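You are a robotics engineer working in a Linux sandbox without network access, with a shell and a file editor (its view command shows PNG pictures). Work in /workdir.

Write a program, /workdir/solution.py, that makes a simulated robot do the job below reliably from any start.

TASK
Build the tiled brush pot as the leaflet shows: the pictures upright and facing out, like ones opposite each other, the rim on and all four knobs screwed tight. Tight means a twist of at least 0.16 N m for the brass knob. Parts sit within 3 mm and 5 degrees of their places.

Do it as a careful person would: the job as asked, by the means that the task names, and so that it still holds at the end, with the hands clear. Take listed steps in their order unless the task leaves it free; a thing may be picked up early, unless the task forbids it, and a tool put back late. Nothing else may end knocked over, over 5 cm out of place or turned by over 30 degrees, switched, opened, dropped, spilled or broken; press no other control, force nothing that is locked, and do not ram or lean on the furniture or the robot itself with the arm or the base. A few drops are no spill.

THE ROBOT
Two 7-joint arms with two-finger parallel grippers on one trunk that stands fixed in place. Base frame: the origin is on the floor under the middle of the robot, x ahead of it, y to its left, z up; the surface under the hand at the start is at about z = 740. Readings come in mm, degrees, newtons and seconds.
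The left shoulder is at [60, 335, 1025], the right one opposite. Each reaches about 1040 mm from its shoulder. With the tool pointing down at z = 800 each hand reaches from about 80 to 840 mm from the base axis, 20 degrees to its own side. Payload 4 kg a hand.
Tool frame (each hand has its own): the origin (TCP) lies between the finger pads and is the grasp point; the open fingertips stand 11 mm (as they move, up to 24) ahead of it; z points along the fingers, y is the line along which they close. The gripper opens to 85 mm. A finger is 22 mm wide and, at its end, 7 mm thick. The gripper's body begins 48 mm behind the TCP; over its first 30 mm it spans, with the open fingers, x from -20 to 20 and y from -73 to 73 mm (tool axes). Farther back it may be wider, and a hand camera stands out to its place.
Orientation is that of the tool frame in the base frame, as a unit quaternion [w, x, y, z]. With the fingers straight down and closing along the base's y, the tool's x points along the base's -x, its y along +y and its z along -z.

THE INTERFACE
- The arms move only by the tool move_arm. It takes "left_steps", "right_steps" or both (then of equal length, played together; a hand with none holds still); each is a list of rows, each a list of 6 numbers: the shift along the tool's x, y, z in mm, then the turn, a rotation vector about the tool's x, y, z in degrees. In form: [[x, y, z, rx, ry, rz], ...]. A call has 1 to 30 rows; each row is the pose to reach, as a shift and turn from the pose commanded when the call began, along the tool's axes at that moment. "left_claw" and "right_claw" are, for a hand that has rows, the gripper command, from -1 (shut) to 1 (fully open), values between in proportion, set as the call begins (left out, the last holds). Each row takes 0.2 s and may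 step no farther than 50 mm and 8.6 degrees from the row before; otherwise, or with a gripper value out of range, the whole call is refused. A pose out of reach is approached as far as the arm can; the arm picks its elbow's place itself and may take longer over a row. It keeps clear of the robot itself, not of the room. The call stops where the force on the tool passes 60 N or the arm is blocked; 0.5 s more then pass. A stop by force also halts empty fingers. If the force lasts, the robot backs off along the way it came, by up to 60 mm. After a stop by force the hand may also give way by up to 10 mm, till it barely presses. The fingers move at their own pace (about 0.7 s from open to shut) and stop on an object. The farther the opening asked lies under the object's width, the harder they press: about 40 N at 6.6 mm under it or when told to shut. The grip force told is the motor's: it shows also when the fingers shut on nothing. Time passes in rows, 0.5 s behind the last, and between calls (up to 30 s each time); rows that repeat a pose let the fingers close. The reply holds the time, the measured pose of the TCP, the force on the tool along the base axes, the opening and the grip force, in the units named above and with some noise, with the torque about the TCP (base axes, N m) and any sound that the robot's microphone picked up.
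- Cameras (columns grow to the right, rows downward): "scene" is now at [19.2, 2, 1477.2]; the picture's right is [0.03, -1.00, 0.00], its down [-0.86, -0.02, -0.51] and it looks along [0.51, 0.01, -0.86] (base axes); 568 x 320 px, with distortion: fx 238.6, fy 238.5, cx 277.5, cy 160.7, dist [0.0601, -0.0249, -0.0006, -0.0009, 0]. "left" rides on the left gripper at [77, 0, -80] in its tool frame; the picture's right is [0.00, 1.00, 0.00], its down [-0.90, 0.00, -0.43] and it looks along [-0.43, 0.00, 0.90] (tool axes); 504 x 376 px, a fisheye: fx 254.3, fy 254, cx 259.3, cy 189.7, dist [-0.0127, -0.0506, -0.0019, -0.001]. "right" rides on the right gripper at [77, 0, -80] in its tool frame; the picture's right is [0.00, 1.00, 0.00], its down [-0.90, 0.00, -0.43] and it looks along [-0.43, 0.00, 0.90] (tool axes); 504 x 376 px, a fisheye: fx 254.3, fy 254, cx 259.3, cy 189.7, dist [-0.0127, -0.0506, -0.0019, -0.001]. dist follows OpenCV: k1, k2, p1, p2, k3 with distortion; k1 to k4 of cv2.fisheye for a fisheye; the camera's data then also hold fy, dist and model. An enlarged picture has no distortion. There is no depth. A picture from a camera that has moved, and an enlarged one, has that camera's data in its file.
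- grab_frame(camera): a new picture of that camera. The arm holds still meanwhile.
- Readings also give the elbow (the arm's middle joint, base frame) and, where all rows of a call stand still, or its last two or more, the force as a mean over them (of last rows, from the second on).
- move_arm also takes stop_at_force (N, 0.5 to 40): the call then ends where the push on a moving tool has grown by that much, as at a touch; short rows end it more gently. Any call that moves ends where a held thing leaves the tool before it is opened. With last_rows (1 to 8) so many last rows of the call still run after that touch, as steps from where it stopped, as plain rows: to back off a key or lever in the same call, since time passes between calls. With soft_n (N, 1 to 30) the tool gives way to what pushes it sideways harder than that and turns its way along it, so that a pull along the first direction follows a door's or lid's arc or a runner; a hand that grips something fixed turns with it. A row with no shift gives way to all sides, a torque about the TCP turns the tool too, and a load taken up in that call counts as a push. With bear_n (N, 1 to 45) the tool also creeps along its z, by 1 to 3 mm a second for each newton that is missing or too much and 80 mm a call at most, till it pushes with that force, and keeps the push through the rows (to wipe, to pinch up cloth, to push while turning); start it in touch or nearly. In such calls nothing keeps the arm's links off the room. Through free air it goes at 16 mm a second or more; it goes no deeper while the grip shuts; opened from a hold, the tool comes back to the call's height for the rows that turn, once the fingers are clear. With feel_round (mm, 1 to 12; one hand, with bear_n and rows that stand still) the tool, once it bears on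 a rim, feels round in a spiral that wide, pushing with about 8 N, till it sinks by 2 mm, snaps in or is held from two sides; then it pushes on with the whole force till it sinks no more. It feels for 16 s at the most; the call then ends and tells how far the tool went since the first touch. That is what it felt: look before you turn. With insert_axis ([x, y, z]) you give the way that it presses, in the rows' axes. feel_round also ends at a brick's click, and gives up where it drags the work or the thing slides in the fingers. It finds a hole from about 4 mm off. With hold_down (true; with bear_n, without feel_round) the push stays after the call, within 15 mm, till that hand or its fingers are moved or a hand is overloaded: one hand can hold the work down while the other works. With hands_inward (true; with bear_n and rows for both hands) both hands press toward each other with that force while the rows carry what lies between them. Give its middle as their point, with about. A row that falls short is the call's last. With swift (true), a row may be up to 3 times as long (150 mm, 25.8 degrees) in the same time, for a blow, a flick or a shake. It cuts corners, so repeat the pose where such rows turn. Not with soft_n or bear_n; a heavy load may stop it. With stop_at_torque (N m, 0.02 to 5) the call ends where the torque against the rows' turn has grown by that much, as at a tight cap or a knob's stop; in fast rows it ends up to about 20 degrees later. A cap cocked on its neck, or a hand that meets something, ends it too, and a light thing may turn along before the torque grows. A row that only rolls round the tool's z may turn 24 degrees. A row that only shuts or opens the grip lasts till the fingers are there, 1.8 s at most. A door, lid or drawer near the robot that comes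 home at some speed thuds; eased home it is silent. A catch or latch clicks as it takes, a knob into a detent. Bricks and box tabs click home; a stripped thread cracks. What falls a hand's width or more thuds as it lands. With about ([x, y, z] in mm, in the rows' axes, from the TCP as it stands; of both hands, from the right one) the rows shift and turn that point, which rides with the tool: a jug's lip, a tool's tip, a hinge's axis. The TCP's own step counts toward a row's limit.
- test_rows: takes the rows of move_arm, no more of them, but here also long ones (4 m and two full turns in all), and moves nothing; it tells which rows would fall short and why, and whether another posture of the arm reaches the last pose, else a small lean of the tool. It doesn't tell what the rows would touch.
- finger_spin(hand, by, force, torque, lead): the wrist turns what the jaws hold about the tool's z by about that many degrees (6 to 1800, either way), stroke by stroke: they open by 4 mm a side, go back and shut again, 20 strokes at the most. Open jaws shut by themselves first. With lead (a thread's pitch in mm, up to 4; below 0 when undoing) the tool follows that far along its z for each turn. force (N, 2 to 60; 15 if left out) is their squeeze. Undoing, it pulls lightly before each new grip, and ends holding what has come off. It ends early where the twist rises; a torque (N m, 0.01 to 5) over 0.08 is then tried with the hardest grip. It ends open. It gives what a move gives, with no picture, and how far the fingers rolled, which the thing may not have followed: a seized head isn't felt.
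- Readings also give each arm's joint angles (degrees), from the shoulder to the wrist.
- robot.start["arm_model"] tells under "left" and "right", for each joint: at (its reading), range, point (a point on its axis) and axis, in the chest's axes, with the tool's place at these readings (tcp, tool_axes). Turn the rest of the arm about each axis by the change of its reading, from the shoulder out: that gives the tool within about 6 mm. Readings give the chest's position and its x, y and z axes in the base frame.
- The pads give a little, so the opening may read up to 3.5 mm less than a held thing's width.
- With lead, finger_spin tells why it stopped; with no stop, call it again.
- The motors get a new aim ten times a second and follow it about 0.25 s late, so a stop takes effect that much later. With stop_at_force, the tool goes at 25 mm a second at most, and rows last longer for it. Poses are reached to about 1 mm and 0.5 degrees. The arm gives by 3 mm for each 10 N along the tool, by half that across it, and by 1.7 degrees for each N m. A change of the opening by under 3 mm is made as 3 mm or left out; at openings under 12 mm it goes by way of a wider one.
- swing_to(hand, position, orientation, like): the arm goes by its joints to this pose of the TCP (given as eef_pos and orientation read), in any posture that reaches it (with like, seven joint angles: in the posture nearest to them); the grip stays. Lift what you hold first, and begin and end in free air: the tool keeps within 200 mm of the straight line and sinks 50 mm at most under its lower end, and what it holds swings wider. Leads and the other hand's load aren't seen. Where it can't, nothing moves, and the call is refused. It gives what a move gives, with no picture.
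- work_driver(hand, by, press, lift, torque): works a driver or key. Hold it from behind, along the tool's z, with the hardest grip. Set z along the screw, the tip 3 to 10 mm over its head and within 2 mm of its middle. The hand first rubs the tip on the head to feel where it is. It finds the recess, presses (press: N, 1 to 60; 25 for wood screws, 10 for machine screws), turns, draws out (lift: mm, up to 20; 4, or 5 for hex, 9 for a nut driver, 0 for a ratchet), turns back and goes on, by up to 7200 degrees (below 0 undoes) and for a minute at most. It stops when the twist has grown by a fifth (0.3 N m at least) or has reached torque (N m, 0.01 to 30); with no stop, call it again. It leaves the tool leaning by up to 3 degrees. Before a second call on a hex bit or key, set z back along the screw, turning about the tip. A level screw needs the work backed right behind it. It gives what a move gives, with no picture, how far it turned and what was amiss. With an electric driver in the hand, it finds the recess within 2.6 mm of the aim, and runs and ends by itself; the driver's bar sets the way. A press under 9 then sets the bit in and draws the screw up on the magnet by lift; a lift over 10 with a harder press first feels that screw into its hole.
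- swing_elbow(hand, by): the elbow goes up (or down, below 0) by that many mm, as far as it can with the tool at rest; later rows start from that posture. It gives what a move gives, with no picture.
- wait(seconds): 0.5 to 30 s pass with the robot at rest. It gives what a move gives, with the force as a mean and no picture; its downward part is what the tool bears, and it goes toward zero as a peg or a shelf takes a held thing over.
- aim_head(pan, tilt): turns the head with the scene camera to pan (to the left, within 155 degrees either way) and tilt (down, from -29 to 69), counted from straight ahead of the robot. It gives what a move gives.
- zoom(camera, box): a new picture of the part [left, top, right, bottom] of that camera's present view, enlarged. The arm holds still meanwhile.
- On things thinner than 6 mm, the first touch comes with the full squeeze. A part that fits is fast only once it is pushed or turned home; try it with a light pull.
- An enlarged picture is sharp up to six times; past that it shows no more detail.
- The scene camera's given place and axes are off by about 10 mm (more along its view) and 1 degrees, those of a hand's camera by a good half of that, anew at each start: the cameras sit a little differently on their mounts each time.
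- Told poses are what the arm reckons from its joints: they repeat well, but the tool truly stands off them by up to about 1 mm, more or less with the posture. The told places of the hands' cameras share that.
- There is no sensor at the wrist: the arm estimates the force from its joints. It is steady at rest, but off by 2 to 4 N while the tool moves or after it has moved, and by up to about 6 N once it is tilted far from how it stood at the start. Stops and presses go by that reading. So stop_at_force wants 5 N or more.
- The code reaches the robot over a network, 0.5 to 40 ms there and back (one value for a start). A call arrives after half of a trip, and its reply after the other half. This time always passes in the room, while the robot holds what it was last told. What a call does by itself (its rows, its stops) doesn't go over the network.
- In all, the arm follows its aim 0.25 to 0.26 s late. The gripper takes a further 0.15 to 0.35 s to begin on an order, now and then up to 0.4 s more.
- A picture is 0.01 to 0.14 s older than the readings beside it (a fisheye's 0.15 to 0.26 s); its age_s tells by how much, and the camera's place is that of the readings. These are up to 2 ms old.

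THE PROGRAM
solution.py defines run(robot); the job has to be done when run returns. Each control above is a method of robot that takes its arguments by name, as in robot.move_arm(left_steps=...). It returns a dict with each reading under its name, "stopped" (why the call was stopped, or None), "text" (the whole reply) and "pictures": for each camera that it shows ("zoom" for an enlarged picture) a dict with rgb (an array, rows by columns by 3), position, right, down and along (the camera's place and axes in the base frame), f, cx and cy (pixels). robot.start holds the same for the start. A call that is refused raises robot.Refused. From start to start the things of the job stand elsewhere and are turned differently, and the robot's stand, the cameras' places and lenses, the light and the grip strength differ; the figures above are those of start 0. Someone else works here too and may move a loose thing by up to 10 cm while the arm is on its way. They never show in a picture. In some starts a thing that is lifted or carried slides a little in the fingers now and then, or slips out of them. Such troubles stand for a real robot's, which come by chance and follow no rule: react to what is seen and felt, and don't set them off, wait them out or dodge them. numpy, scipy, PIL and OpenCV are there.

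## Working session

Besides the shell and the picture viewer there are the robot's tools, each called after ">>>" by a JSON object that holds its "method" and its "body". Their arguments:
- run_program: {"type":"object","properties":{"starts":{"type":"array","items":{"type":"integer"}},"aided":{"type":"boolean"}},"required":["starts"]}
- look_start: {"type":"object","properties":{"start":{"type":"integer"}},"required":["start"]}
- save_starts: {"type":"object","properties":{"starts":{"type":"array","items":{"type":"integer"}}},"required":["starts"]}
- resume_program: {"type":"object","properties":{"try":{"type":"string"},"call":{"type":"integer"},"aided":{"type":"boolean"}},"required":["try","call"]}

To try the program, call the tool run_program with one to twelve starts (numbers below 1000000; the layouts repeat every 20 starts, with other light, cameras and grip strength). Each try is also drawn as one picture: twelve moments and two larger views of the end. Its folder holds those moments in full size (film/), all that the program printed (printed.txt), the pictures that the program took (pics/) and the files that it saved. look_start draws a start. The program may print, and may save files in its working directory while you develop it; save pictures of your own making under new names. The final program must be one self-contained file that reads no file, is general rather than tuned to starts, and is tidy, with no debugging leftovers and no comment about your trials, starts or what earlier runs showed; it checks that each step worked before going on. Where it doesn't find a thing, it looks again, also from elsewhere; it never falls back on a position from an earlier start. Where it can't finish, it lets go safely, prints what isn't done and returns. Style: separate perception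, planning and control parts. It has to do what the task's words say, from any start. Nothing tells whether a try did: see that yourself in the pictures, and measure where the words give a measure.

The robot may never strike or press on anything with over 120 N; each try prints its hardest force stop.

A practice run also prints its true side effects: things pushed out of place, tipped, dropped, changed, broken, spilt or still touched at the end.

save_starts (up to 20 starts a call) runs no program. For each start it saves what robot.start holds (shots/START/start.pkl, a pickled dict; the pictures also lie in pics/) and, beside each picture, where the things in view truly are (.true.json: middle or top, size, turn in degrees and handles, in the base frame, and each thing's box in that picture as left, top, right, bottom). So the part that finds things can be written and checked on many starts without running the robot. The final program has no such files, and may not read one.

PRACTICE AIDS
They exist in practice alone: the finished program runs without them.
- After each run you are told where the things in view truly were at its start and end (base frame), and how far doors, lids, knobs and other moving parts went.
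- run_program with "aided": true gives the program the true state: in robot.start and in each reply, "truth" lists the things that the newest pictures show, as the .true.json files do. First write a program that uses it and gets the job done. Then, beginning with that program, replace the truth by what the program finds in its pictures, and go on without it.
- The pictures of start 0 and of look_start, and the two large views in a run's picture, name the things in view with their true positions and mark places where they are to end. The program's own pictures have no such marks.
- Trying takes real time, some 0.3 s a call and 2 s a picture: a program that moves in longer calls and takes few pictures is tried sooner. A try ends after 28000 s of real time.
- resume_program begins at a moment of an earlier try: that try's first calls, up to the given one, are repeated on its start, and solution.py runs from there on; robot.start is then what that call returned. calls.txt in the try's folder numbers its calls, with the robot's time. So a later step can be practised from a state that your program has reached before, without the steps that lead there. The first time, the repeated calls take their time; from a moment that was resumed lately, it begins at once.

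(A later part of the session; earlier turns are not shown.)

```bash
cd /workdir && cat src/job.py
```

```text
# ======================================================================================
# The job, 1: keeping track of the table
# ======================================================================================

KIT = {'post': 4, 'tile': 4, 'rim': 1, 'knob': 4}
HOLDERS = {'stand': 'post', 'rack': 'tile'}
SURVEY_BOX = [110, 0, 410, 270]


class Bench:
    """The two arms and what they have seen of the table."""

    def __init__(self, robot):
        link = Link(robot)
        self.arms = {hand: Arm(link, hand) for hand in SIDES}
        self.calibrated = set()
        self.active = None
        self.surveys = 0
        self.base = None
        self.mounted = {}  # by kind and place; posed in the frame of the pot's base
        self.fixtures, self.loose = [], []
        self.leads = []  # parts as they were last seen, before they went missing

    @property
    def pot(self):
        if self.base is None:
            return []
        return [self.base, *(part.at(self.base.pose @ part.pose) for part in self.mounted.values())]

    def surroundings(self, without=None):
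        return [part for part in self.fixtures + self.loose if part is not without]

    def things(self, without=None):
        return self.surroundings(without) + self.pot

    def missing(self, kind):
        """How many parts of a kind are neither in the pot, nor in a hand, nor seen on the table."""
        known = [*self.mounted.values(), *self.loose, *(arm.load for arm in self.arms.values() if arm.load)]
        return KIT[kind] - sum(part.kind == kind for part in known)

    def free_places(self, kind):
        return [place for place in range(KIT[kind]) if (kind, place) not in self.mounted]

    def go(self, arm, goal, still=2):
        """Move one arm through free air, with the other one out of the way."""
        for other in self.arms.values():
            if not other.load and (other is not arm or other.is_contorted or other.is_stuck):
                self.park(other)
        self.active = arm.hand
        arm.travel(goal, Solids(self.things()), still)

    def park(self, arm):
        goal = rest_pose(arm.hand)
        if arm.is_contorted or arm.is_stuck:
            arm.glide(within_reach(arm.hand, at_height(arm.pose, CRUISE_Z)))
            arm.is_stuck = False
            if arm.pose[2, 3] > CRUISE_Z - 80:
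                arm.swing(goal)
        if arm.miss(goal)[0] > 10:
            arm.travel(goal, Solids(self.things()), still=0)
            if arm.is_askew:
                arm.swing(goal)

    def survey(self, arm, tools):
        views = []
        for tool in tools:
            self.go(arm, tool)
            views.append(arm.snap(SURVEY_BOX, arm.occluders()))
        return views

    def take_stock(self):
        """Look over the whole table, see what is still where it was, and search for the rest."""
        attempt, self.surveys = self.surveys, self.surveys + 1
        views = {hand: self.survey(self.arms[hand], survey_poses(hand, attempt))
                 for hand in sorted(SIDES, key=lambda hand: hand != self.active)}
        every_view = sum(views.values(), [])
        self.find_pot(every_view)
        self.find_fixtures(every_view)
        for hand in reversed(views):
            if hand not in self.calibrated:
                self.calibrate(self.arms[hand], views[hand])
        for holder in self.fixtures:
            if holder.kind in HOLDERS:
                holder.pose = fitted(holder, every_view, ON_TABLE, self.things(without=holder))[1].pose
        for part in list(self.loose):
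            if fitted(part, every_view, NEARLY, self.things(without=part))[0] < 0.2:
                self.lose_track_of(part)
        if attempt == 0:
            for kind in ('rim', 'knob'):
                self.loose += self.lying_flat(kind, every_view)
        for holder in self.fixtures:
            if holder.kind in HOLDERS:
                self.inspect(holder, HOLDERS[holder.kind])
        for kind in KIT:
            self.search(kind, every_view)

    def find_pot(self, views):
        if self.mounted and self.follow_pot(views):
            return
        base = TableMap(views).take('base')
        if base is None:
            raise Mishap('the base of the pot is not to be seen')
        quarters = round((yaw_of(self.base.pose) - yaw_of(base.pose)) / 90) if self.base else 0
        self.base = base.at(base.pose @ upright(0, 0, 0, 90 * quarters))
        if len(self.calibrated) == len(self.arms):
            self.follow_pot(views)

    def follow_pot(self, views):
        """Bring the pot's place up to date; tells whether the views show it near where it was."""
        whole = match_near_first(self.pot, views, (UNMOVED, ON_TABLE), self.surroundings())
        base, *mounted = (part.at(whole.motion @ part.pose) for part in self.pot)
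        alone = match([base], views, UNMOVED, self.surroundings() + mounted)
        if not whole.found and (whole.support < 0.12 or alone.support < 0.28):
            return False
        self.base.pose = alone.motion @ base.pose if alone.found else base.pose
        return True

    def find_fixtures(self, views):
        """The holders and the leaflet; one that the table's map does not show is taken to be where it was."""
        table = TableMap(views).without([self.base])
        found = {part.kind: part for part in self.fixtures}
        for kind in HOLDERS:
            known = found.get(kind)
            if known and match([known], views, UNMOVED, self.things(without=known)).found:
                table.without([known])
            else:
                found[kind] = table.take(kind) or known
        table.take('rim')
        found['leaflet'] = table.take_leaflet() or found.get('leaflet')
        self.fixtures = list(filter(None, found.values()))

    def calibrate(self, arm, earlier_views):
        """Learn how the hand's camera sits on its mount, by viewing the base from all round."""
        views = []
        for tool in circling_poses(arm.hand, self.base):
            self.go(arm, tool)
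            views.append(arm.look_at([self.base], 18))
        result = calibration(views, self.base, self.surroundings())
        if result is None:
            raise Mishap('the views of the base do not agree')
        arm.lens.error, self.base.pose = result
        self.calibrated.add(arm.hand)
        for view in earlier_views:
            view.camera = view.camera @ arm.lens.error

    def lying_flat(self, kind, views):
        """The rim or the knobs that the table's map shows besides the known things, as if they were upright."""
        table = TableMap(views, self.things()).without(self.things())
        rims = [table.take('rim')] if self.missing('rim') else []
        parts = {'rim': rims, 'knob': table.take_knobs(self.missing('knob'))}.get(kind, [])
        return [fitted(part, views, ON_TABLE, self.things())[1] for part in parts if part]

    def inspect(self, holder, kind):
        """Find out what stands in a holder, looking from its near end and, if need be, from its far end."""
        row = [Part(kind, holder.pose @ upright(0, y, HOLDER_TOP)) for y in HOLDER_PLACES]
        for eye in sorted(transform(holder.pose, [(0, -150, 330), (0, 150, 330)]), key=lambda eye: eye[0]):
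            unknown = [place for place in row if all(flat_distance(place.pose, part.pose) > 15 for part in self.loose)]
            if not unknown or not self.missing(kind):
                return
            arm, tool = viewpoint(self.arms.values(), eye, np.concatenate([place.corners for place in unknown]), self.active)[1]
            self.go(arm, tool)
            for place in unknown:
                if self.missing(kind):
                    others = [holder, *(other for other in row if other is not place)]
                    self.loose += filter(None, [identify(place, arm.look_at([place], 8), others)])

    def lose_track_of(self, part):
        self.loose = [other for other in self.loose if other is not part]
        self.leads = [part, *self.leads[:3]]

    def search(self, kind, views):
        """Find the missing parts of a kind: where they were last seen, in the pot, or wherever they have fallen."""
        leads = [part for part in self.leads if part.kind == kind]

        def round_last_place():
            arm = min(self.arms.values(), key=lambda arm: np.linalg.norm(leads[0].middle - shoulder(arm.hand)))
            closer = self.survey(arm, glancing_poses(arm.hand, leads[0].middle))
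            return guess_strays(kind, closer + views[::2], self.things()) + leads

        sources = [lambda: still_there(leads, views, self.things()),
                   lambda: guess_seated(kind, self.free_places(kind), self.base, views, self.things()),
                   lambda: guess_strays(kind, views, self.things())[:4] + self.lying_flat(kind, views),
                   lambda: round_last_place()[:5] if leads else []]
        for source in sources:
            for guess in source() if self.missing(kind) else ():
                if self.missing(kind) and not self.is_known(guess):
                    self.examine(guess)

    def is_known(self, part):
        known = self.loose + self.pot[1:]
        alike = [other.middle for other in known if other.kind == part.kind]
        return Solids(known).clearance(part.middle[None]) < 0 or any(np.linalg.norm(part.middle - one) < 14 for one in alike)

    def examine(self, guess):
        """Look closely from several sides and take note of the part that is there; tells whether there is one."""
        views = []
        for arm, tool in close_viewpoints(self.arms.values(), guess, self.active, self.things()):
            self.go(arm, tool)
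            views.append(arm.look_at([guess], 15))
        part = recognise(guess, views, self.things())
        if part is None or self.is_known(part):
            return False
        place, seat = seat_of(part, self.base) or (None, None)
        if place in self.free_places(part.kind) and (part.picture or part.kind != 'tile'):
            self.mounted[part.kind, place] = part.at(seat)
        else:
            self.loose.append(part)
        return True


# ======================================================================================
# The job, 2: building the pot
# ======================================================================================

TOUCH = 6.0
SEATED = {'post': 2.2, 'tile': 9.0, 'rim': 6.0, 'knob': 2.2}  # how near its seat a part has to come to rest
SUNK = {'post': 7.0, 'tile': 7.0, 'rim': 7.0, 'knob': 3.0}
NUDGES = [(0, 0, 0), (1.2, 0, 0), (-1.2, 0, 0), (0, 1.2, 1), (0, -1.2, -1)]  # along the tool's x and y, and in yaw
THREAD = 360 * (ROD_TIP - KNOB_SINK - RIM_SEAT - RIM_HEIGHT)  # degrees that take a knob down to the rim, at 1 mm pitch
FREE_TURNING = 6 * STROKE  # a knob surely runs freely this far
TIGHT = 0.16  # N m, as the task asks
SNUG = 0.2  # N m
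KNOB_FLATS = 8  # as the fingers feel them
LAST_TWISTS = (0.21, 0.26, 0.3)  # N m
LIGHT_GRIP, HARDEST_GRIP = 15.0, 60.0  # N
MOST_STEPS = 90
MOST_SETBACKS = 6
SETBACKS = (Mishap, ValueError, cv2.error)  # the last two come of pictures that show too little to reckon with


@dataclass
class Screwing:
    """How far a knob has come on its rod."""
    turned: float = 0.0
    run_down: bool = False
    snug: bool = False
    twist: float = 0.0  # N m, the most that it has borne


class Builder:
    def __init__(self, robot):
        self.bench = Bench(robot)
        self.knobs = [Screwing() for _ in range(4)]
        self.setbacks = 0  # since the pot last grew
        self.pulls = 0
        self.random = np.random.default_rng(0)

    def whim(self):
        """A little chance in the costs of plans, so that one that has failed is not tried over and over."""
        return self.random.uniform(0, 2.0 * max(self.setbacks - 1, 0))

    def steps_left(self):
        """What the leaflet still asks for, in its order: each entry is a kind, a picture and the places open to it."""
        mounted, free = self.bench.mounted, self.bench.free_places
        pictures = {place: part.picture for (kind, place), part in mounted.items() if kind == 'tile'}
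        fish_sides = {(place + (picture == 'flower')) % 2 for place, picture in pictures.items()} or {0, 1}
        steps = [('post', None, free('post')),
                 ('tile', 'fish', [place for place in free('tile') if place % 2 in fish_sides]),
                 ('tile', 'flower', [place for place in free('tile') if place % 2 not in fish_sides or len(fish_sides) == 2]),
                 ('rim', None, free('rim')),
                 ('twist', None, [place for kind, place in mounted if kind == 'knob' and self.knobs[place].twist < TIGHT]),
                 ('knob', None, free('knob'))]
        return [step for step in steps if step[2]]

    def build(self):
        """Work through the steps, looking anew after each mishap, till they are done or nothing helps."""
        in_doubt = True
        for _ in range(MOST_STEPS):
            if not self.steps_left() or self.setbacks > MOST_SETBACKS:
                return
            try:
                if in_doubt:
                    self.free_hands()
                    self.bench.take_stock()
                    in_doubt = self.draw_base_nearer()
                else:
                    self.do_step(*self.steps_left()[0])
            except SETBACKS as mishap:
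                print(f'Looking again: {mishap}.')
                self.setbacks += 1
                in_doubt = True

    def free_hands(self):
        """Put down what is held, and take the fingers off whatever else they are on."""
        for arm in self.bench.arms.values():
            if arm.load:
                self.put_down(arm)
            elif arm.lost:
                self.bench.lose_track_of(arm.lost)
            if arm.reading('grip_force') > 5:
                arm.set_opening(arm.opening + FINGER_ROOM)
            arm.lost = None

    def draw_base_nearer(self):
        """Draw the bare base by one of its rods if another is barely in reach; tells whether that was done."""
        bench = self.bench
        is_far = not bench.mounted and screwing_stretch(bench.base) > EASY_STRETCH
        plan = plan_pull(bench.base, Solids(bench.surroundings())) if is_far and self.pulls < 2 else None
        if plan is None:
            return False
        hand, grip, shift = plan
        arm, self.pulls = bench.arms[hand], self.pulls + 1
        arm.set_opening(24)
        bench.go(arm, raised(grip, 40))
        if not arm.feel_to(grip, 8.0, 5.0):
            arm.set_opening(0)
            arm.glide(shifted(grip, shift), step=3.0, stop_at_force=20.0)
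            arm.set_opening(24)
        arm.glide(raised(arm.pose, 40), step=10.0)
        return True

    def do_step(self, kind, picture, places):
        bench = self.bench
        if kind == 'twist':
            self.screw(places[0])
            return
        parts = [part for part in bench.loose if part.kind == kind and part.picture in (picture, None)]
        if not parts:
            raise Mishap(f'no {picture or kind} part is to be seen')
        ready = [part for part in parts if tilt_of(part.pose) < 5 and part.picture == picture]
        if any(self.set_right(part) for part in parts if part not in ready):
            return
        in_the_way = [part for part in ready if flat_distance(part.pose, bench.base.pose) < 85]
        if not any(self.bring(some, places) for some in (in_the_way, ready) if some):
            raise Mishap(f'no {kind} can be brought to the pot')

    def bring(self, parts, places):
        """Mount one of the upright parts, or else move one to a better spot; tells whether there is a way to."""
        bench = self.bench
        plans = [plan_transfer(parts, place, bench.base, bench.things(), bench.active, self.whim) for place in places]
        plans = [plan for plan in plans if plan[1]]
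        if not plans:
            return any(self.set_right(part) for part in parts)
        transfer = max(plans, key=lambda plan: plan[0])[1]
        if self.pick(transfer):
            self.mount(bench.arms[transfer.hand], transfer.place, transfer.seat)
        return True

    def pick(self, transfer):
        """Take a part; tells False if a close look shows it so different that the plan must be made anew."""
        bench, arm, part = self.bench, self.bench.arms[transfer.hand], transfer.part
        handling = HANDLING[part.kind]
        arm.set_opening(handling.opening)
        bench.go(arm, raised(part.pose @ transfer.grasp, handling.look_from))
        seen = locate(part, arm.look_at([part], 12), bench.things(without=part))
        if seen is None:
            bench.lose_track_of(part)
            raise Mishap(f'the {part.kind} is not where it was')
        turned, part.pose = abs(yaw_of(inverse(part.pose) @ seen)) > 20, seen
        goal = part.pose @ transfer.grasp
        if turned or np.isinf(strain(arm.hand, goal)):
            return False
        arm.glide(raised(goal, handling.look_from - 15))
        bench.lose_track_of(part)
        arm.take(part, transfer.grasp, handling.width)
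        arm.glide(raised(arm.pose, handling.lift), step=12.0, still=2)
        arm.check_load()
        return True

    def hover(self, arm, seat):
        """The tool's pose that holds its load well above a seat."""
        return raised(self.bench.base.pose @ seat @ inverse(arm.load.pose), HANDLING[arm.load.kind].hover)

    def carry_low(self, arm, seat):
        """Bring the held part near the pot at a height from which a fall does no harm."""
        beside = pose_beside_pot(arm, self.hover(arm, seat), self.bench.base, Solids(self.bench.things()))
        if beside is not None:
            self.bench.go(arm, beside, still=0)

    def sight(self, arm, seat):
        """Go near the seat and look at the pot and at the held part."""
        bench = self.bench
        for _ in range(3):
            bench.go(arm, sighting_pose(arm, self.hover(arm, seat), bench.base))
            if bench.follow_pot([arm.look_at(bench.pot, 10)]):
                arm.check_load()
                return
            bench.find_pot(bench.survey(arm, glancing_poses(arm.hand, arm.pose[:3, 3])))
        raise Mishap('the pot is not to be made out')

    def mount(self, arm, place, seat):
        """Put the held part in its seat, let go and see that it is there."""
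        bench, part = self.bench, arm.load
        handling = HANDLING[part.kind]
        self.carry_low(arm, seat)
        for nudges in (NUDGES[:1], NUDGES):
            self.sight(arm, seat)
            hover = self.hover(arm, seat)
            arm.glide(hover)
            if self.lower(arm, bench.base.pose @ seat, nudges):
                break
            arm.glide(hover, step=12.0)
        else:
            raise Mishap(f'the {part.kind} does not go into its seat')
        arm.release(handling.opening)
        placed = part.at(bench.base.pose @ seat)
        if part.kind == 'knob':
            self.knobs[place] = Screwing()
        else:
            arm.glide(raised(arm.pose, handling.look_from), still=2)
            clearness, seen = fitted(placed, [arm.look_at([placed], 10)], IN_HOLDER, bench.things())
            if clearness < 0.25 or seat_of(seen, bench.base) is None:
                self.find_again(placed)
                return
        bench.mounted[part.kind, place] = part.at(seat)
        arm.lost, self.setbacks = None, 0

    def find_again(self, part):
        if not self.bench.examine(part):
            raise Mishap(f'the {part.kind} is not where it was put')

    @staticmethod
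    def lower(arm, seat, nudges):
        """Lower the held part into a seat, trying a little aside where it catches; tells whether it got home."""
        kind = arm.load.kind
        handling = HANDLING[kind]
        height = handling.entry + 3
        for x, y, yaw in nudges:
            aside = turn([0, 0, tool_yaw(arm.pose)]) @ (-x, y, 0)
            aim = shifted(seat, aside) @ upright(0, 0, 0, yaw * (kind != 'knob'))
            if not Builder.descend(arm, aim, height):
                arm.glide(raised(aim, handling.hover) @ inverse(arm.load.pose), step=12.0)
                return False
            gap = arm.carried()[0].pose[2, 3] - seat[2, 3]
            if gap > SEATED[kind]:
                arm.check_load()
                gap = arm.carried()[0].pose[2, 3] - seat[2, 3]
            if gap < SEATED[kind]:
                return gap > -SUNK[kind]
            height = handling.entry + 3 if gap > handling.entry - 15 and kind == 'tile' else gap + 4
            arm.glide(raised(arm.pose, height - gap + 1), step=10.0)
        return False

    @staticmethod
    def descend(arm, seat, height):
        """Take the held part from a height over a seat down to its first touch; tells whether there was one."""
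        goal, foot = seat @ inverse(arm.load.pose), arm.load.pose[:3, 3]
        if arm.load.kind == 'tile' and height > HANDLING['tile'].entry:
            over, dipped, pushed, level, entered = groove_entry(arm.hand, arm.load, seat)
            arm.home_in(over, foot)
            if arm.feel_to(dipped, TOUCH, 2.0):
                return True
            arm.glide(pushed, step=2.0)
            arm.glide(level, step=2.0)
            stages = [(entered, 2.0)]
        else:
            arm.home_in(raised(goal, height), foot)
            stages = [(raised(goal, height - 10), 2.0)] if height > 10 else []
        if height > 21:
            stages.append((raised(goal, 10), 5.0))
        return any(arm.feel_to(tool, TOUCH, step) for tool, step in [*stages, (raised(goal, -8), 2.0)])

    def set_right(self, part):
        """Take a part from where it is and put it down so that it is easier to use; tells whether there is a way to."""
        bench = self.bench
        for arm in bench.arms.values():
            bench.park(arm)
        for plan in itertools.islice(plan_regrips(part, bench.things(without=part), self.whim), 20):
            arm, pick, put = bench.arms[plan.hand], part.pose @ plan.grasp, plan.rest @ plan.grasp
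            ready = backed(pick, APPROACH)
            if arm.can_reach([at_height(ready, CRUISE_Z), ready, pick, raised(pick, 100), raised(put, 100), put]):
                break
        else:
            return False
        arm.set_opening(plan.width + FINGER_ROOM)
        bench.go(arm, ready)
        bench.lose_track_of(part)
        clearness, part = fitted(part, [arm.look_at([part], 12)], NEARLY, bench.things())
        if clearness < 0.2:
            raise Mishap(f'the {part.kind} is not where it was')
        arm.glide(backed(part.pose @ plan.grasp, APPROACH - 10))
        arm.take(part, plan.grasp, plan.width)
        arm.glide(raised(arm.pose, 20), step=8.0, still=2)
        self.put_down(arm)
        return True

    def put_down(self, arm):
        """Stand or lay the held part on a free spot, and look how it has come to rest."""
        bench, opening = self.bench, arm.opening + FINGER_ROOM
        arm.check_load()
        rests = plan_rests(arm.hand, arm.pose, arm.load, round(arm.opening), free_spots(bench.things()), Solids(bench.things()))
        for _, rest in itertools.islice(rests, 20):
            put = rest @ inverse(arm.load.pose)
            if arm.can_reach([raised(arm.pose, 100), raised(put, 100), put]):
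                break
        else:
            rest = rest_as_held(arm.hand, arm.carried()[0], free_spots(bench.things()))
        bench.go(arm, raised(rest @ inverse(arm.load.pose), 40))
        seen = arm.check_load()
        put = rest @ inverse(arm.load.pose)
        arm.glide(raised(put, 10 if seen else 40), step=10.0)
        arm.feel_to(raised(put, -10), TOUCH, 2.0)
        arm.glide(raised(arm.pose, 0.5))
        arm.release(opening)
        arm.glide(backed(arm.pose, APPROACH), step=10.0)
        bench.loose.append(arm.lost)
        bench.go(arm, within_reach(arm.hand, tool_pose(at_height(arm.pose, 980)[:3, 3], tool_yaw(arm.pose))))
        part, arm.lost = arm.lost, None
        bench.lose_track_of(part)
        self.find_again(part)

    def screw(self, place):
        """Take a knob one stage further: down its rod, on till it is snug, or through its last twists."""
        arm, start, end, pot_has_turned = self.reach_knob(place)
        knob = self.knobs[place]
        if not knob.run_down:
            self.run_down(arm, knob, start, end)
        elif not knob.snug and not (pot_has_turned and knob.turned > THREAD):
            self.spin_down(arm, knob)
        else:
            knob.twist = self.tighten(arm)
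            knob.snug = knob.twist >= TIGHT
            self.setbacks = 0 if knob.snug else self.setbacks + 1
        arm.set_opening(HANDLING['knob'].opening)
        arm.glide(within_reach(arm.hand, raised(arm.pose, HANDLING['knob'].look_from), EASY_STRETCH))

    def reach_knob(self, place):
        """Look at a knob on its rod and set the open fingers beside it.

        Gives the arm, the ends of its stroke, and whether the pot has turned since it was last seen.
        """
        bench, handling = self.bench, HANDLING['knob']
        held = bench.mounted['knob', place]
        held.pose = at_height(held.pose, ROD_TIP - KNOB_SINK - min(self.knobs[place].turned, THREAD) / 360)
        knob = held.at(bench.base.pose @ held.pose)
        arm = plan_screwing(bench.arms.values(), knob, bench.active)
        if arm is None:
            raise Mishap('neither arm reaches the knob')
        arm.set_opening(handling.opening)
        bench.go(arm, within_reach(arm.hand, raised(screwing_poses(arm.hand, knob)[0], handling.look_from), EASY_STRETCH))
        before = bench.base.pose
        if not bench.follow_pot([arm.look_at(bench.pot, 10)]):
            raise Mishap('the pot is not where it was')
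        knob = held.at(bench.base.pose @ held.pose)
        if locate(knob, arm.look_at([knob], 10), (), (ON_ROD,)) is None:
            del bench.mounted['knob', place]
            bench.lose_track_of(knob)
            raise Mishap('the knob is not on its rod')
        start, end = screwing_poses(arm.hand, knob)
        arm.glide(raised(start, 15))
        arm.home_in(start, np.zeros(3))
        if arm.miss(start)[0] > 4:
            raise Mishap('the fingers do not get beside the knob')
        return arm, start, end, difference(before, bench.base.pose)[1] > 4

    @staticmethod
    def run_down(arm, knob, start, end):
        """Long strokes of the wrist, for as long as the knob is sure to turn freely."""
        before = knob.turned
        while not knob.run_down:
            arm.set_opening(0)
            goal, left, stalls = raised(end, (before - knob.turned - STROKE) / 360), STROKE, 0
            while left > 20 and stalls < 2:
                yaw = arm.yaw
                arm.roll(goal, -left, stop_at_torque=0.3)
                left -= yaw - arm.yaw
                knob.turned += yaw - arm.yaw
                stalls = stalls + 1 if yaw - arm.yaw < 15 else 0
            knob.run_down = stalls == 2 or knob.turned > FREE_TURNING - 60
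            arm.set_opening(HANDLING['knob'].opening)
            if not knob.run_down:
                arm.roll(raised(start, (before - knob.turned) / 360), STROKE - left)
                arm.home_in(raised(start, (before - knob.turned) / 360), np.zeros(3))

    @staticmethod
    def spin_down(arm, knob):
        """Short strokes, shorter still towards the rim, till the twist has risen in several of them running."""
        if knob.turned > THREAD + 4 * 360:
            raise Mishap('the knob does not come tight')
        risen, far_enough = 0, max(THREAD + 30, knob.turned + 30)
        while risen or knob.turned < far_enough:
            rolled, reached = arm.spin(120 if knob.turned < THREAD - 270 and not risen else 15, SNUG, LIGHT_GRIP)
            knob.turned += rolled if reached else max(rolled, 5)
            risen = risen + 1 if reached else 0
            if risen == (2 if knob.turned > THREAD - 100 else 4):
                knob.snug = True
                return

    @staticmethod
    def tighten(arm):
        """Turn a snug knob by its flats, ever harder, till the grip or the pot gives; tells what twist it bore."""
        if abs(arm.find_flats(KNOB_FLATS) - HANDLING['knob'].width) > 2:
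            raise Mishap('the fingers did not shut on the knob')
        return max(itertools.takewhile(lambda torque: arm.spin(12, torque, HARDEST_GRIP)[1], LAST_TWISTS), default=0.0)


def run(robot):
    builder = Builder(robot)
    builder.build()
    for finish in (builder.free_hands, *(functools.partial(builder.bench.park, arm) for arm in builder.bench.arms.values())):
        with contextlib.suppress(*SETBACKS):
            finish()
    if not builder.steps_left():
        print(f'The pot is built; its knobs bore twists of {[knob.twist for knob in builder.knobs]} N m.')
    for kind, picture, places in builder.steps_left():
        count = min(len(places), 2) if picture else len(places)
        name = f'{picture} tile' if picture else kind
        print(f'Not done: {count} knob(s) not tight.' if kind == 'twist' else f'Not done: {count} {name}(s) not in place.')
```

```bash
cd /workdir && ls runs/039_start76/pics | grep png | tr '\n' ' '; ls runs/039_start76/film
```

```text
000_left.png 000_right.png 000_scene.png 006_zoom.png 008_zoom.png 011_zoom.png 013_zoom.png 017_zoom.png 019_zoom.png 022_zoom.png 024_zoom.png 028_zoom.png 031_zoom.png 033_zoom.png 036_zoom.png 038_zoom.png 047_zoom.png 049_zoom.png 052_zoom.png 054_zoom.png 057_zoom.png 066_zoom.png 067_zoom.png 068_zoom.png 069_zoom.png 074_zoom.png 075_zoom.png 076_zoom.png 077_zoom.png 086_zoom.png 092_zoom.png 095_zoom.png 096_zoom.png 107_zoom.png 112_zoom.png 117_zoom.png 122_zoom.png 123_zoom.png 135_zoom.png 140_zoom.png 145_zoom.png 150_zoom.png 151_zoom.png 162_zoom.png 167_zoom.png 172_zoom.png 179_zoom.png 180_zoom.png 193_zoom.png 200_zoom.png 205_zoom.png 213_zoom.png 214_zoom.png 228_zoom.png 230_zoom.png 235_zoom.png 243_zoom.png 244_zoom.png 257_zoom.png 259_zoom.png 265_zoom.png 271_zoom.png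 272_zoom.png 281_zoom.png 285_zoom.png 286_zoom.png 299_zoom.png 310_zoom.png 322_zoom.png 332_zoom.png 344_zoom.png 347_zoom.png 352_zoom.png 364_zoom.png 367_zoom.png 370_zoom.png 375_zoom.png 377_zoom.png 379_zoom.png 381_zoom.png 384_zoom.png 386_zoom.png 388_zoom.png 390_zoom.png 394_zoom.png 395_zoom.png 396_zoom.png 399_zoom.png 400_zoom.png 401_zoom.png 404_zoom.png 406_zoom.png 408_zoom.png 411_zoom.png 413_zoom.png 415_zoom.png 421_zoom.png 426_zoom.png 434_zoom.png 435_zoom.png 447_zoom.png 452_zoom.png 454_zoom.png 456_zoom.png 458_zoom.png 461_zoom.png 463_zoom.png 465_zoom.png 467_zoom.png 471_zoom.png 473_zoom.png 475_zoom.png 477_zoom.png 480_zoom.png 482_zoom.png 484_zoom.png 486_zoom.png 489_zoom.png 492_zoom.png 494_zoom.png 496_zoom.png 499_zoom.png 501_zoom.png 503_zoom.png 505_zoom.png 508_zoom.png 510_zoom.png 512_zoom.png 515_zoom.png 518_zoom.png 520_zoom.png 522_zoom.png 524_zoom.png 527_zoom.png 529_zoom.png 531_zoom.png 533_zoom.png 537_zoom.png 539_zoom.png 541_zoom.png 543_zoom.png 547_zoom.png 549_zoom.png 551_zoom.png 553_zoom.png 556_zoom.png 558_zoom.png 560_zoom.png 563_zoom.png 00_0s.png
01_39s.png
02_67s.png
03_111s.png
04_157s.png
05_197s.png
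06_277s.png
07_347s.png
08_477s.png
09_667s.png
10_742s.png
11_835s.png
```

```bash
cd /workdir && cat src/planning.py
```

```text
# ======================================================================================
# Planning, 1: reach, routes, viewpoints and grasps
# ======================================================================================

SIDES = {'left': 1.0, 'right': -1.0}
WRIST_BACK = 309.5  # from the TCP back to the wrist
UPPER_ARM, FOREARM = 420.8, 314.3
FULL_STRETCH = 726.0  # from shoulder to wrist, a little short of the straight arm
EASY_STRETCH = 712.0
NEAREST_WRIST = 215.0
FULL_BEND = 112.0
FARTHEST_ACROSS = 72.0  # the arm's heading towards the other arm's side
CRUISE_Z = 1085.0  # the hand is over everything on the table here
BESIDE_POT = 165.0  # from its middle
STROKE = 270.0  # of the wrist, in screwing


@dataclass
class Handling:
    """How a kind of part is gripped and put in; heights in millimetres."""
    width: float
    opening: float
    look_from: float  # over the grasp
    lift: float  # that frees it from its holder
    slide: float  # that it can make in the fingers without falling out
    entry: float  # over its seat, where it first meets the pot
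    hover: float  # over its seat, where it is well above the rods


HANDLING = {
    'post': Handling(24.0, 46, 52, 35, 30, ROD_TIP - SOCKET_FLOOR, ROD_TIP - SOCKET_FLOOR + 11),
    'tile': Handling(7.0, 30, 54, 40, 29, SOCKET_FLOOR + POST_HEIGHT - PLATE_TOP, ROD_TIP - PLATE_TOP + 11),
    'rim': Handling(25.0, 48, 70, 25, 8, ROD_TIP - RIM_SEAT, ROD_TIP - RIM_SEAT + 15),
    'knob': Handling(21.2, 38, 55, 20, 8, KNOB_SINK, KNOB_SINK + 22),
}


def shoulder(hand):
    return np.array([60.0, SIDES[hand] * 335.0, 1025.0])


def wrist_offset(hand, tool):
    return tool[:3, 3] - WRIST_BACK * tool[:3, 2] - shoulder(hand)


def winding(hand, tool):
    """How far the last joint is turned from its one end, near 0, towards its other, near 340."""
    return (SIDES[hand] * (tool_yaw(tool) - bearing(wrist_offset(hand, tool))) + 10) % 360 - 10


def wound_yaw(hand, tool, wound):
    """The tool's yaw, counted on through full turns, at about that winding."""
    rough = bearing(wrist_offset(hand, tool)) + SIDES[hand] * wound
    return rough + wrap(tool_yaw(tool) - rough)


def wrist_bend(hand, tool):
    """The angle between the forearm and the tool, with the elbow up."""
    offset = wrist_offset(hand, tool)
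    stretch, level = np.linalg.norm(offset), np.linalg.norm(offset[:2])
    droop = np.arccos(np.clip((FOREARM ** 2 + stretch ** 2 - UPPER_ARM ** 2) / (2 * FOREARM * stretch), -1, 1))
    slope = np.arctan2(offset[2], level) - droop
    return np.degrees(np.arccos(np.clip(np.r_[np.cos(slope) * offset[:2] / level, np.sin(slope)] @ tool[:3, 2], -1, 1)))


def strain(hand, tool):
    """How awkward a pose is for an arm: 0 is easy, infinite is out of reach."""
    offset = wrist_offset(hand, tool)
    stretch, level = np.linalg.norm(offset), np.linalg.norm(offset[:2])
    wound, across = winding(hand, tool), -SIDES[hand] * bearing(offset)
    if stretch > FULL_STRETCH or level < NEAREST_WRIST or across > FARTHEST_ACROSS or not 10 < wound < 335:
        return np.inf
    bend = wrist_bend(hand, tool)
    if bend > FULL_BEND:
        return np.inf
    excess = [(stretch - 670) / 25, (300 - level) / 50, (abs(wound - 175) - 120) / 25, (bend - 100) / 10, (25 - bend) / 15]
    return float(np.sum(np.maximum(excess, 0) ** 2))


def within_reach(hand, tool, stretch=FULL_STRETCH):
    """The pose, tipped outwards and shifted level towards or away from the shoulder as far as is needed."""
    excess = wrist_bend(hand, tool) - FULL_BEND - 1
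    if excess > 0:
        tool = pose(tool[:3, 3], turn(excess * unit(np.cross(wrist_offset(hand, tool), UP))) @ tool[:3, :3])
    offset = wrist_offset(hand, tool)
    level = np.linalg.norm(offset[:2])
    wanted = np.clip(level, NEAREST_WRIST, np.sqrt(stretch ** 2 - offset[2] ** 2))
    return shifted(tool, np.r_[offset[:2] * (wanted / level - 1), 0])


def line(start, start_yaw, goal, goal_yaw, spacing=4.0):
    """Closely spaced poses after the start, up to the goal."""
    leans = [turn_vector(turn([0, 0, -yaw]) @ tool[:3, :3] @ POINT_DOWN)
             for tool, yaw in ((start, start_yaw), (goal, goal_yaw))]
    shift, swing = goal[:3, 3] - start[:3, 3], goal_yaw - start_yaw
    count = int(max(1, np.ceil(np.linalg.norm(shift) / spacing), np.ceil(np.hypot(swing, np.linalg.norm(leans[1] - leans[0])))))
    return [pose(start[:3, 3] + share * shift,
                 turn([0, 0, start_yaw + share * swing]) @ turn(leans[0] + share * (leans[1] - leans[0])) @ POINT_DOWN)
            for share in np.arange(1, count + 1) / count]


def rows_along(path, step, swing):
    """Poses on a closely spaced path that lie a step or a swing apart, with shorter steps at both ends."""
    moves = [inverse(one) @ other for one, other in zip(path, path[1:])]
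    lengths = np.cumsum([0] + [max(np.linalg.norm(move[:3, 3]) / step, np.linalg.norm(turn_vector(move)) / swing)
                               for move in moves])
    count = int(np.ceil(lengths[-1])) if lengths[-1] > 1 else 0
    places = np.interp((np.arange(count) + 0.5) * lengths[-1] / max(count, 1), lengths, np.arange(len(path)))
    return [path[int(i)] @ pose(share * moves[int(i)][:3, 3], turn(share * turn_vector(moves[int(i)])))
            for share, i in map(np.modf, places)] + path[-1:]


def room(tool, body, solids):
    """The gap between the things on the table and the solids that ride with the tool."""
    return min(solids.clearance(transform(tool, body.skin)), body.clearance(transform(inverse(tool), solids.spikes), 38.0) - 3)


def route(hand, start, start_yaw, goal, body, solids, margin):
    """Stretches of poses that take the tool up as far as is needed, across, and down to the goal."""
    def gap_at(tool):
        return min(room(tool, body, solids), transform(tool, body.skin)[:, 2].min() - TABLE_Z)

    def footprint(tool):
        return transform(tool, body.skin[::20])[:, :2]

    def is_clear(tool, wanted):
        return gap_at(tool) >= min(wanted, *(gap - 1 + 0.2 * np.abs(footprint(tool) - end).max() for end, gap in ends))

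    goal_yaw = wound_yaw(hand, goal, winding(hand, goal))
    ends = [(footprint(tool), gap_at(tool)) for tool in (start, goal)]
    for wanted, height in itertools.product((margin, 8, 2), max(start[2, 3], goal[2, 3]) + np.arange(0, 300, 15)):
        stops = [(start, start_yaw), (goal, goal_yaw)]
        stops[1:1] = [(at_height(tool, height), yaw) for tool, yaw in stops if height - tool[2, 3] > 10]
        stretches = [[within_reach(hand, tool, FULL_STRETCH + 3) for tool in line(*one, *other)]
                     for one, other in zip(stops, stops[1:])]
        if all(is_clear(tool, wanted) for stretch in stretches for tool in stretch[::3]):
            return stretches
    return None


def ranked(options, further_cost):
    """Goes through the possible ones of (cost, option) pairs, the best first.

    The further cost of an option is worked out only when it may matter.
    """
    queue = [(cost, True, i, option) for i, (cost, option) in enumerate(options)]
    heapq.heapify(queue)
    while queue and np.isfinite(queue[0][0]):
        cost, unfinished, i, option = heapq.heappop(queue)
        if unfinished:
            heapq.heappush(queue, (cost + further_cost(option), False, i, option))
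        else:
            yield cost, option


def cheapest(options, further_cost):
    return next(ranked(options, further_cost), (np.inf, None))


def rest_pose(hand):
    return tool_pose((420, SIDES[hand] * 540, CRUISE_Z), SIDES[hand] * 70)


def survey_poses(hand, attempt):
    """High poses from which a hand's camera covers its half of the table; they differ from attempt to attempt."""
    aside = turn(UP * 100 * attempt) @ (45 * bool(attempt), 0, 0)
    places = [aside + (x, SIDES[hand] * y, CRUISE_Z) for x, y in ((450, 380), (620, 330), (600, 60), (440, 60))]
    return [within_reach(hand, tool_pose(place, bearing(place - shoulder(hand)) + SIDES[hand] * 20)) for place in places]


def circling_poses(hand, base):
    """Poses from which the camera sees the pot's base from all round."""
    above = transform(base.pose, UP * 205)
    poses = []
    for wound, lean, ahead in ((20, 0, -15), (100, 0, 25), (180, 20, 25), (260, 0, -5), (325, -10, 25)):
        tool = tool_pose(above, bearing(above - shoulder(hand)) + SIDES[hand] * wound, lean)
        poses.append(within_reach(hand, at_height(tool @ pose((ahead, 0, 0)), above[2]), EASY_STRETCH))
    return poses


def glancing_poses(hand, point):
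    """Poses over a point and round about it, from which the camera sees what is near."""
    middle = np.r_[point[:2], max(point[2] + 30, 1000)]
    return [within_reach(hand, tool_pose(middle + turn([0, 0, yaw]) @ (40, 0, 0), yaw), EASY_STRETCH)
            for yaw in bearing(middle - shoulder(hand)) + SIDES[hand] * np.array([50, 130, 210, 290])]


def viewpoint(arms, eye, targets, busy_hand, others=()):
    """The arm and the pose that best show the targets from about the eye, and the cost."""
    options = []
    for arm, yaw, lean in itertools.product(arms, range(0, 360, 15), (0, 15, -15)):
        tool = tool_pose((0, 0, 0), yaw, lean)
        wanted = shifted(tool, eye - (tool @ arm.lens.mount)[:3, 3])
        tool = within_reach(arm.hand, wanted, EASY_STRETCH - 12)
        cost = strain(arm.hand, tool) + abs(lean) / 30 + flat_distance(tool, wanted) / 30 + (arm.hand != busy_hand)
        options.append((cost, (arm, tool)))
    solids = Solids(others)
    blocked = np.mean(solids.hide(targets, eye, 0.0)) if others else 0.0

    def further_cost(option):
        arm, tool = option
        if room(tool, arm.body, solids) < 15:
            return np.inf
        return 20 * np.mean(~arm.lens.sees(tool, targets, arm.occluders(tool)))

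    cost, best = cheapest(options, further_cost)
    return cost + 10 * blocked, best


def close_viewpoints(arms, part, busy_hand, others):
    """Three arms and poses that show a part from different sides."""
    headings = range(0, 360, 40)
    eyes = [np.r_[part.middle[:2], max(1020, part.corners[:, 2].max() + 160)] + turn(UP * heading) @ (110, 0, 0)
            for heading in headings]
    choices = [viewpoint(arms, eye, part.skin[::3], busy_hand, others) for eye in eyes]

    def cost(trio):
        apart = min(abs(wrap(headings[a] - headings[b])) for a, b in itertools.combinations(trio, 2))
        return sum(choices[i][0] for i in trio) + (120 - apart) / 12

    best = [choices[i][1] for i in min(itertools.combinations(range(len(eyes)), 3), key=cost) if choices[i][1]]
    return sorted(best, key=lambda option: (option[0].hand != busy_hand, winding(option[0].hand, option[1])))


def pose_beside_pot(arm, hover, base, solids):
    """A low pose that a part from afar can be carried to before it is lifted over the pot, or None."""
    away = (arm.pose - base.pose)[:2, 3]
    if np.linalg.norm(away) < BESIDE_POT:
        return None
    place = np.r_[base.pose[:2, 3] + BESIDE_POT * unit(away), arm.pose[2, 3]]
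    options = [pose(place + UP * rise, hover[:3, :3]) for rise in range(15, 100, 15)]
    return next((tool for tool in options if strain(arm.hand, tool) < 10 and room(tool, arm.body, solids) > 32), None)


def sighting_pose(arm, hover, base):
    """A pose from which the nearest rods' tips show past the gripper and its load, even if that has slid down."""
    hover = raised(hover, 0.7 * HANDLING[arm.load.kind].slide)
    tips = transform(base.pose, [(x, y, ROD_TIP) for x, y in CORNERS])
    needed = 1 + 2 * (np.linalg.norm((tips - arm.carried(hover)[0].middle)[:, :2], axis=1) < 55)
    back = -unit(hover[:3, 0] * (1, 1, 0))
    distances = (0,) if arm.load.kind == 'knob' else (0, 20, 40, 60)
    options = [within_reach(arm.hand, shifted(hover, back * distance), FULL_STRETCH - 4) for distance in distances]
    return max(options, key=lambda tool: needed @ arm.lens.sees(tool, tips, arm.occluders(tool)))


def grasps(part):
    """(Cost, tool pose in the part's frame) for the ways to grip an upright part."""
    tip = fingertip_reach(HANDLING[part.kind].width)
    result = []
    for lean in (0, 15, -15) if part.kind == 'knob' else (0, 15, 30, -15):
        low_corner = pose((5 * np.sign(lean), 0, -tip))
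        height = 1.5 + 6 * abs(np.sin(np.radians(lean)))
        if part.kind == 'post':
            tools = [tool_pose((0, 0, POST_HEIGHT - 11), yaw, lean) for yaw in range(0, 360, 90)]
        elif part.kind == 'tile':
            tools = [tool_pose((0, 0, TILE_HEIGHT - 7), yaw, lean) for yaw in (0, 180)]
        elif part.kind == 'rim':
            tools = [upright(0, 0, 0, side) @ tool_pose((0, 47.5, height), yaw, lean) @ low_corner
                     for side in range(0, 360, 90) for yaw in (0, 180)]
        else:
            tools = [tool_pose((0, 0, height), yaw, lean) @ low_corner for yaw in range(0, 360, 30)]
        result += [(abs(lean) / 10 + (lean < 0), tool) for tool in tools]
    return result


@dataclass
class Transfer:
    hand: str
    part: Part
    grasp: np.ndarray
    place: int
    seat: np.ndarray


def crowding(tool, kind, height, solids):
    """How tight it is for the open gripper at a pose and on its way down there."""
    body = gripper_body(HANDLING[kind].opening)
    gap = min(room(raised(tool, up), body, solids) for up in np.linspace(0, height, 4))
    return np.inf if gap < 4 else (max(0, 20 - gap) / 7) ** 2


def plan_transfer(parts, place, base, others, busy_hand, whim):
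    """The easiest way to bring one of the parts to a place in the pot, and its cost."""
    kind = parts[0].kind
    handling = HANDLING[kind]
    options = []
    for part, hand in itertools.product(parts, SIDES):
        for cost, grasp in grasps(part):
            pick = part.pose @ grasp
            cost += whim() + (hand != busy_hand) + strain(hand, raised(pick, handling.look_from)) + 0.2 * strain(hand, pick)
            for seat in seats(kind, place) if np.isfinite(cost) else ():
                put = base.pose @ seat @ grasp
                swing = abs(winding(hand, put) - winding(hand, pick)) / 300
                options.append((cost + swing + strain(hand, raised(put, handling.hover)) + 0.2 * strain(hand, put),
                                Transfer(hand, part, grasp, place, seat)))
    solids = {part: Solids([other for other in others if other is not part]) for part in parts}
    at_pick = {}

    def further_cost(transfer):
        part, grasp = transfer.part, transfer.grasp
        key = (part, grasp.tobytes())
        if key not in at_pick:
            at_pick[key] = crowding(part.pose @ grasp, kind, handling.look_from, solids[part])
        if np.isinf(at_pick[key]):
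            return np.inf
        return at_pick[key] + 0.3 * crowding(base.pose @ transfer.seat @ grasp, kind, handling.hover, solids[part])

    return cheapest(options, further_cost)


def groove_entry(hand, tile, seat):
    """Tool poses that lead a tilted tile into its grooves, one corner after the other.

    The first corner is held over its groove, dipped in and pushed to the groove's end; then the tile is set upright.
    """
    def poses(side):
        corner = pose((side * SIZES['tile'][0] / 2, 0, 0))
        return [seat @ pose((side * along, 0, HANDLING['tile'].entry - depth)) @ corner
                @ pose(rotation=turn([0, side * tilt, 0])) @ inverse(corner) @ inverse(tile.pose)
                for along, depth, tilt in ((-2.5, -3, 7), (-2.5, 4.5, 7), (2.5, 4.5, 7), (2.5, 4.5, 0), (2.5, 12, 0))]

    return min(poses(1), poses(-1), key=lambda tools: strain(hand, tools[0]))


def centred_in_fingers(held, grasp):
    """A part's pose in the tool frame once the fingers have drawn it to their middle."""
    return shifted(held, (0, -(held @ grasp)[1, 3], 0))


def screwing_poses(hand, knob):
    """The tool's poses at the start and end of a long tightening stroke on a knob that sits on a rod."""
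    tool = knob.pose @ tool_pose((0, 0, 2.5 + fingertip_reach(HANDLING['knob'].width)), 0)
    middle = bearing(wrist_offset(hand, tool)) + SIDES[hand] * 172
    return [tool_pose(tool[:3, 3], middle + side * STROKE / 2) for side in (1, -1)]


def plan_screwing(arms, knob, busy_hand):
    """The arm that best reaches a knob on the pot, or None."""
    options = [((arm.hand != busy_hand) + strain(arm.hand, screwing_poses(arm.hand, knob)[0]), arm) for arm in arms]
    return cheapest(options, lambda arm: 0)[1]


def screwing_stretch(base):
    """How far an arm has to stretch to screw a knob onto the rod that is hardest to reach."""
    knobs = [Part('knob', base.pose @ seats('knob', place)[0]) for place in range(4)]
    return max(min(np.linalg.norm(wrist_offset(hand, screwing_poses(hand, knob)[0])) for hand in SIDES) for knob in knobs)


def plan_pull(base, solids):
    """The hand, its grip on a rod and the shift that draw the bare base into easy reach, or None.

    The base trails straight behind the rod, and the fingers shut along the way, so that it neither turns nor tips.
    """
    options = []
    for corner, distance in itertools.product(CORNERS, (15, 25, 35, 45)):
        tip = transform(base.pose, (*corner, ROD_TIP))
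        shift = distance * unit((tip - base.pose[:3, 3]) * (1, 1, 0))
        moved = base.at(shifted(base.pose, shift))
        cost = distance / 10 + max(screwing_stretch(moved) - EASY_STRETCH + 8, 0) + max(5 - solids.clearance(moved.skin), 0) / 2
        for hand, side in itertools.product(SIDES, (-90, 90)):
            grip = tool_pose(tip, bearing(shift) + side)
            options.append((cost + strain(hand, raised(grip, 40)), (hand, grip, shift)))
    return cheapest(options, lambda option: 0)[1]
```

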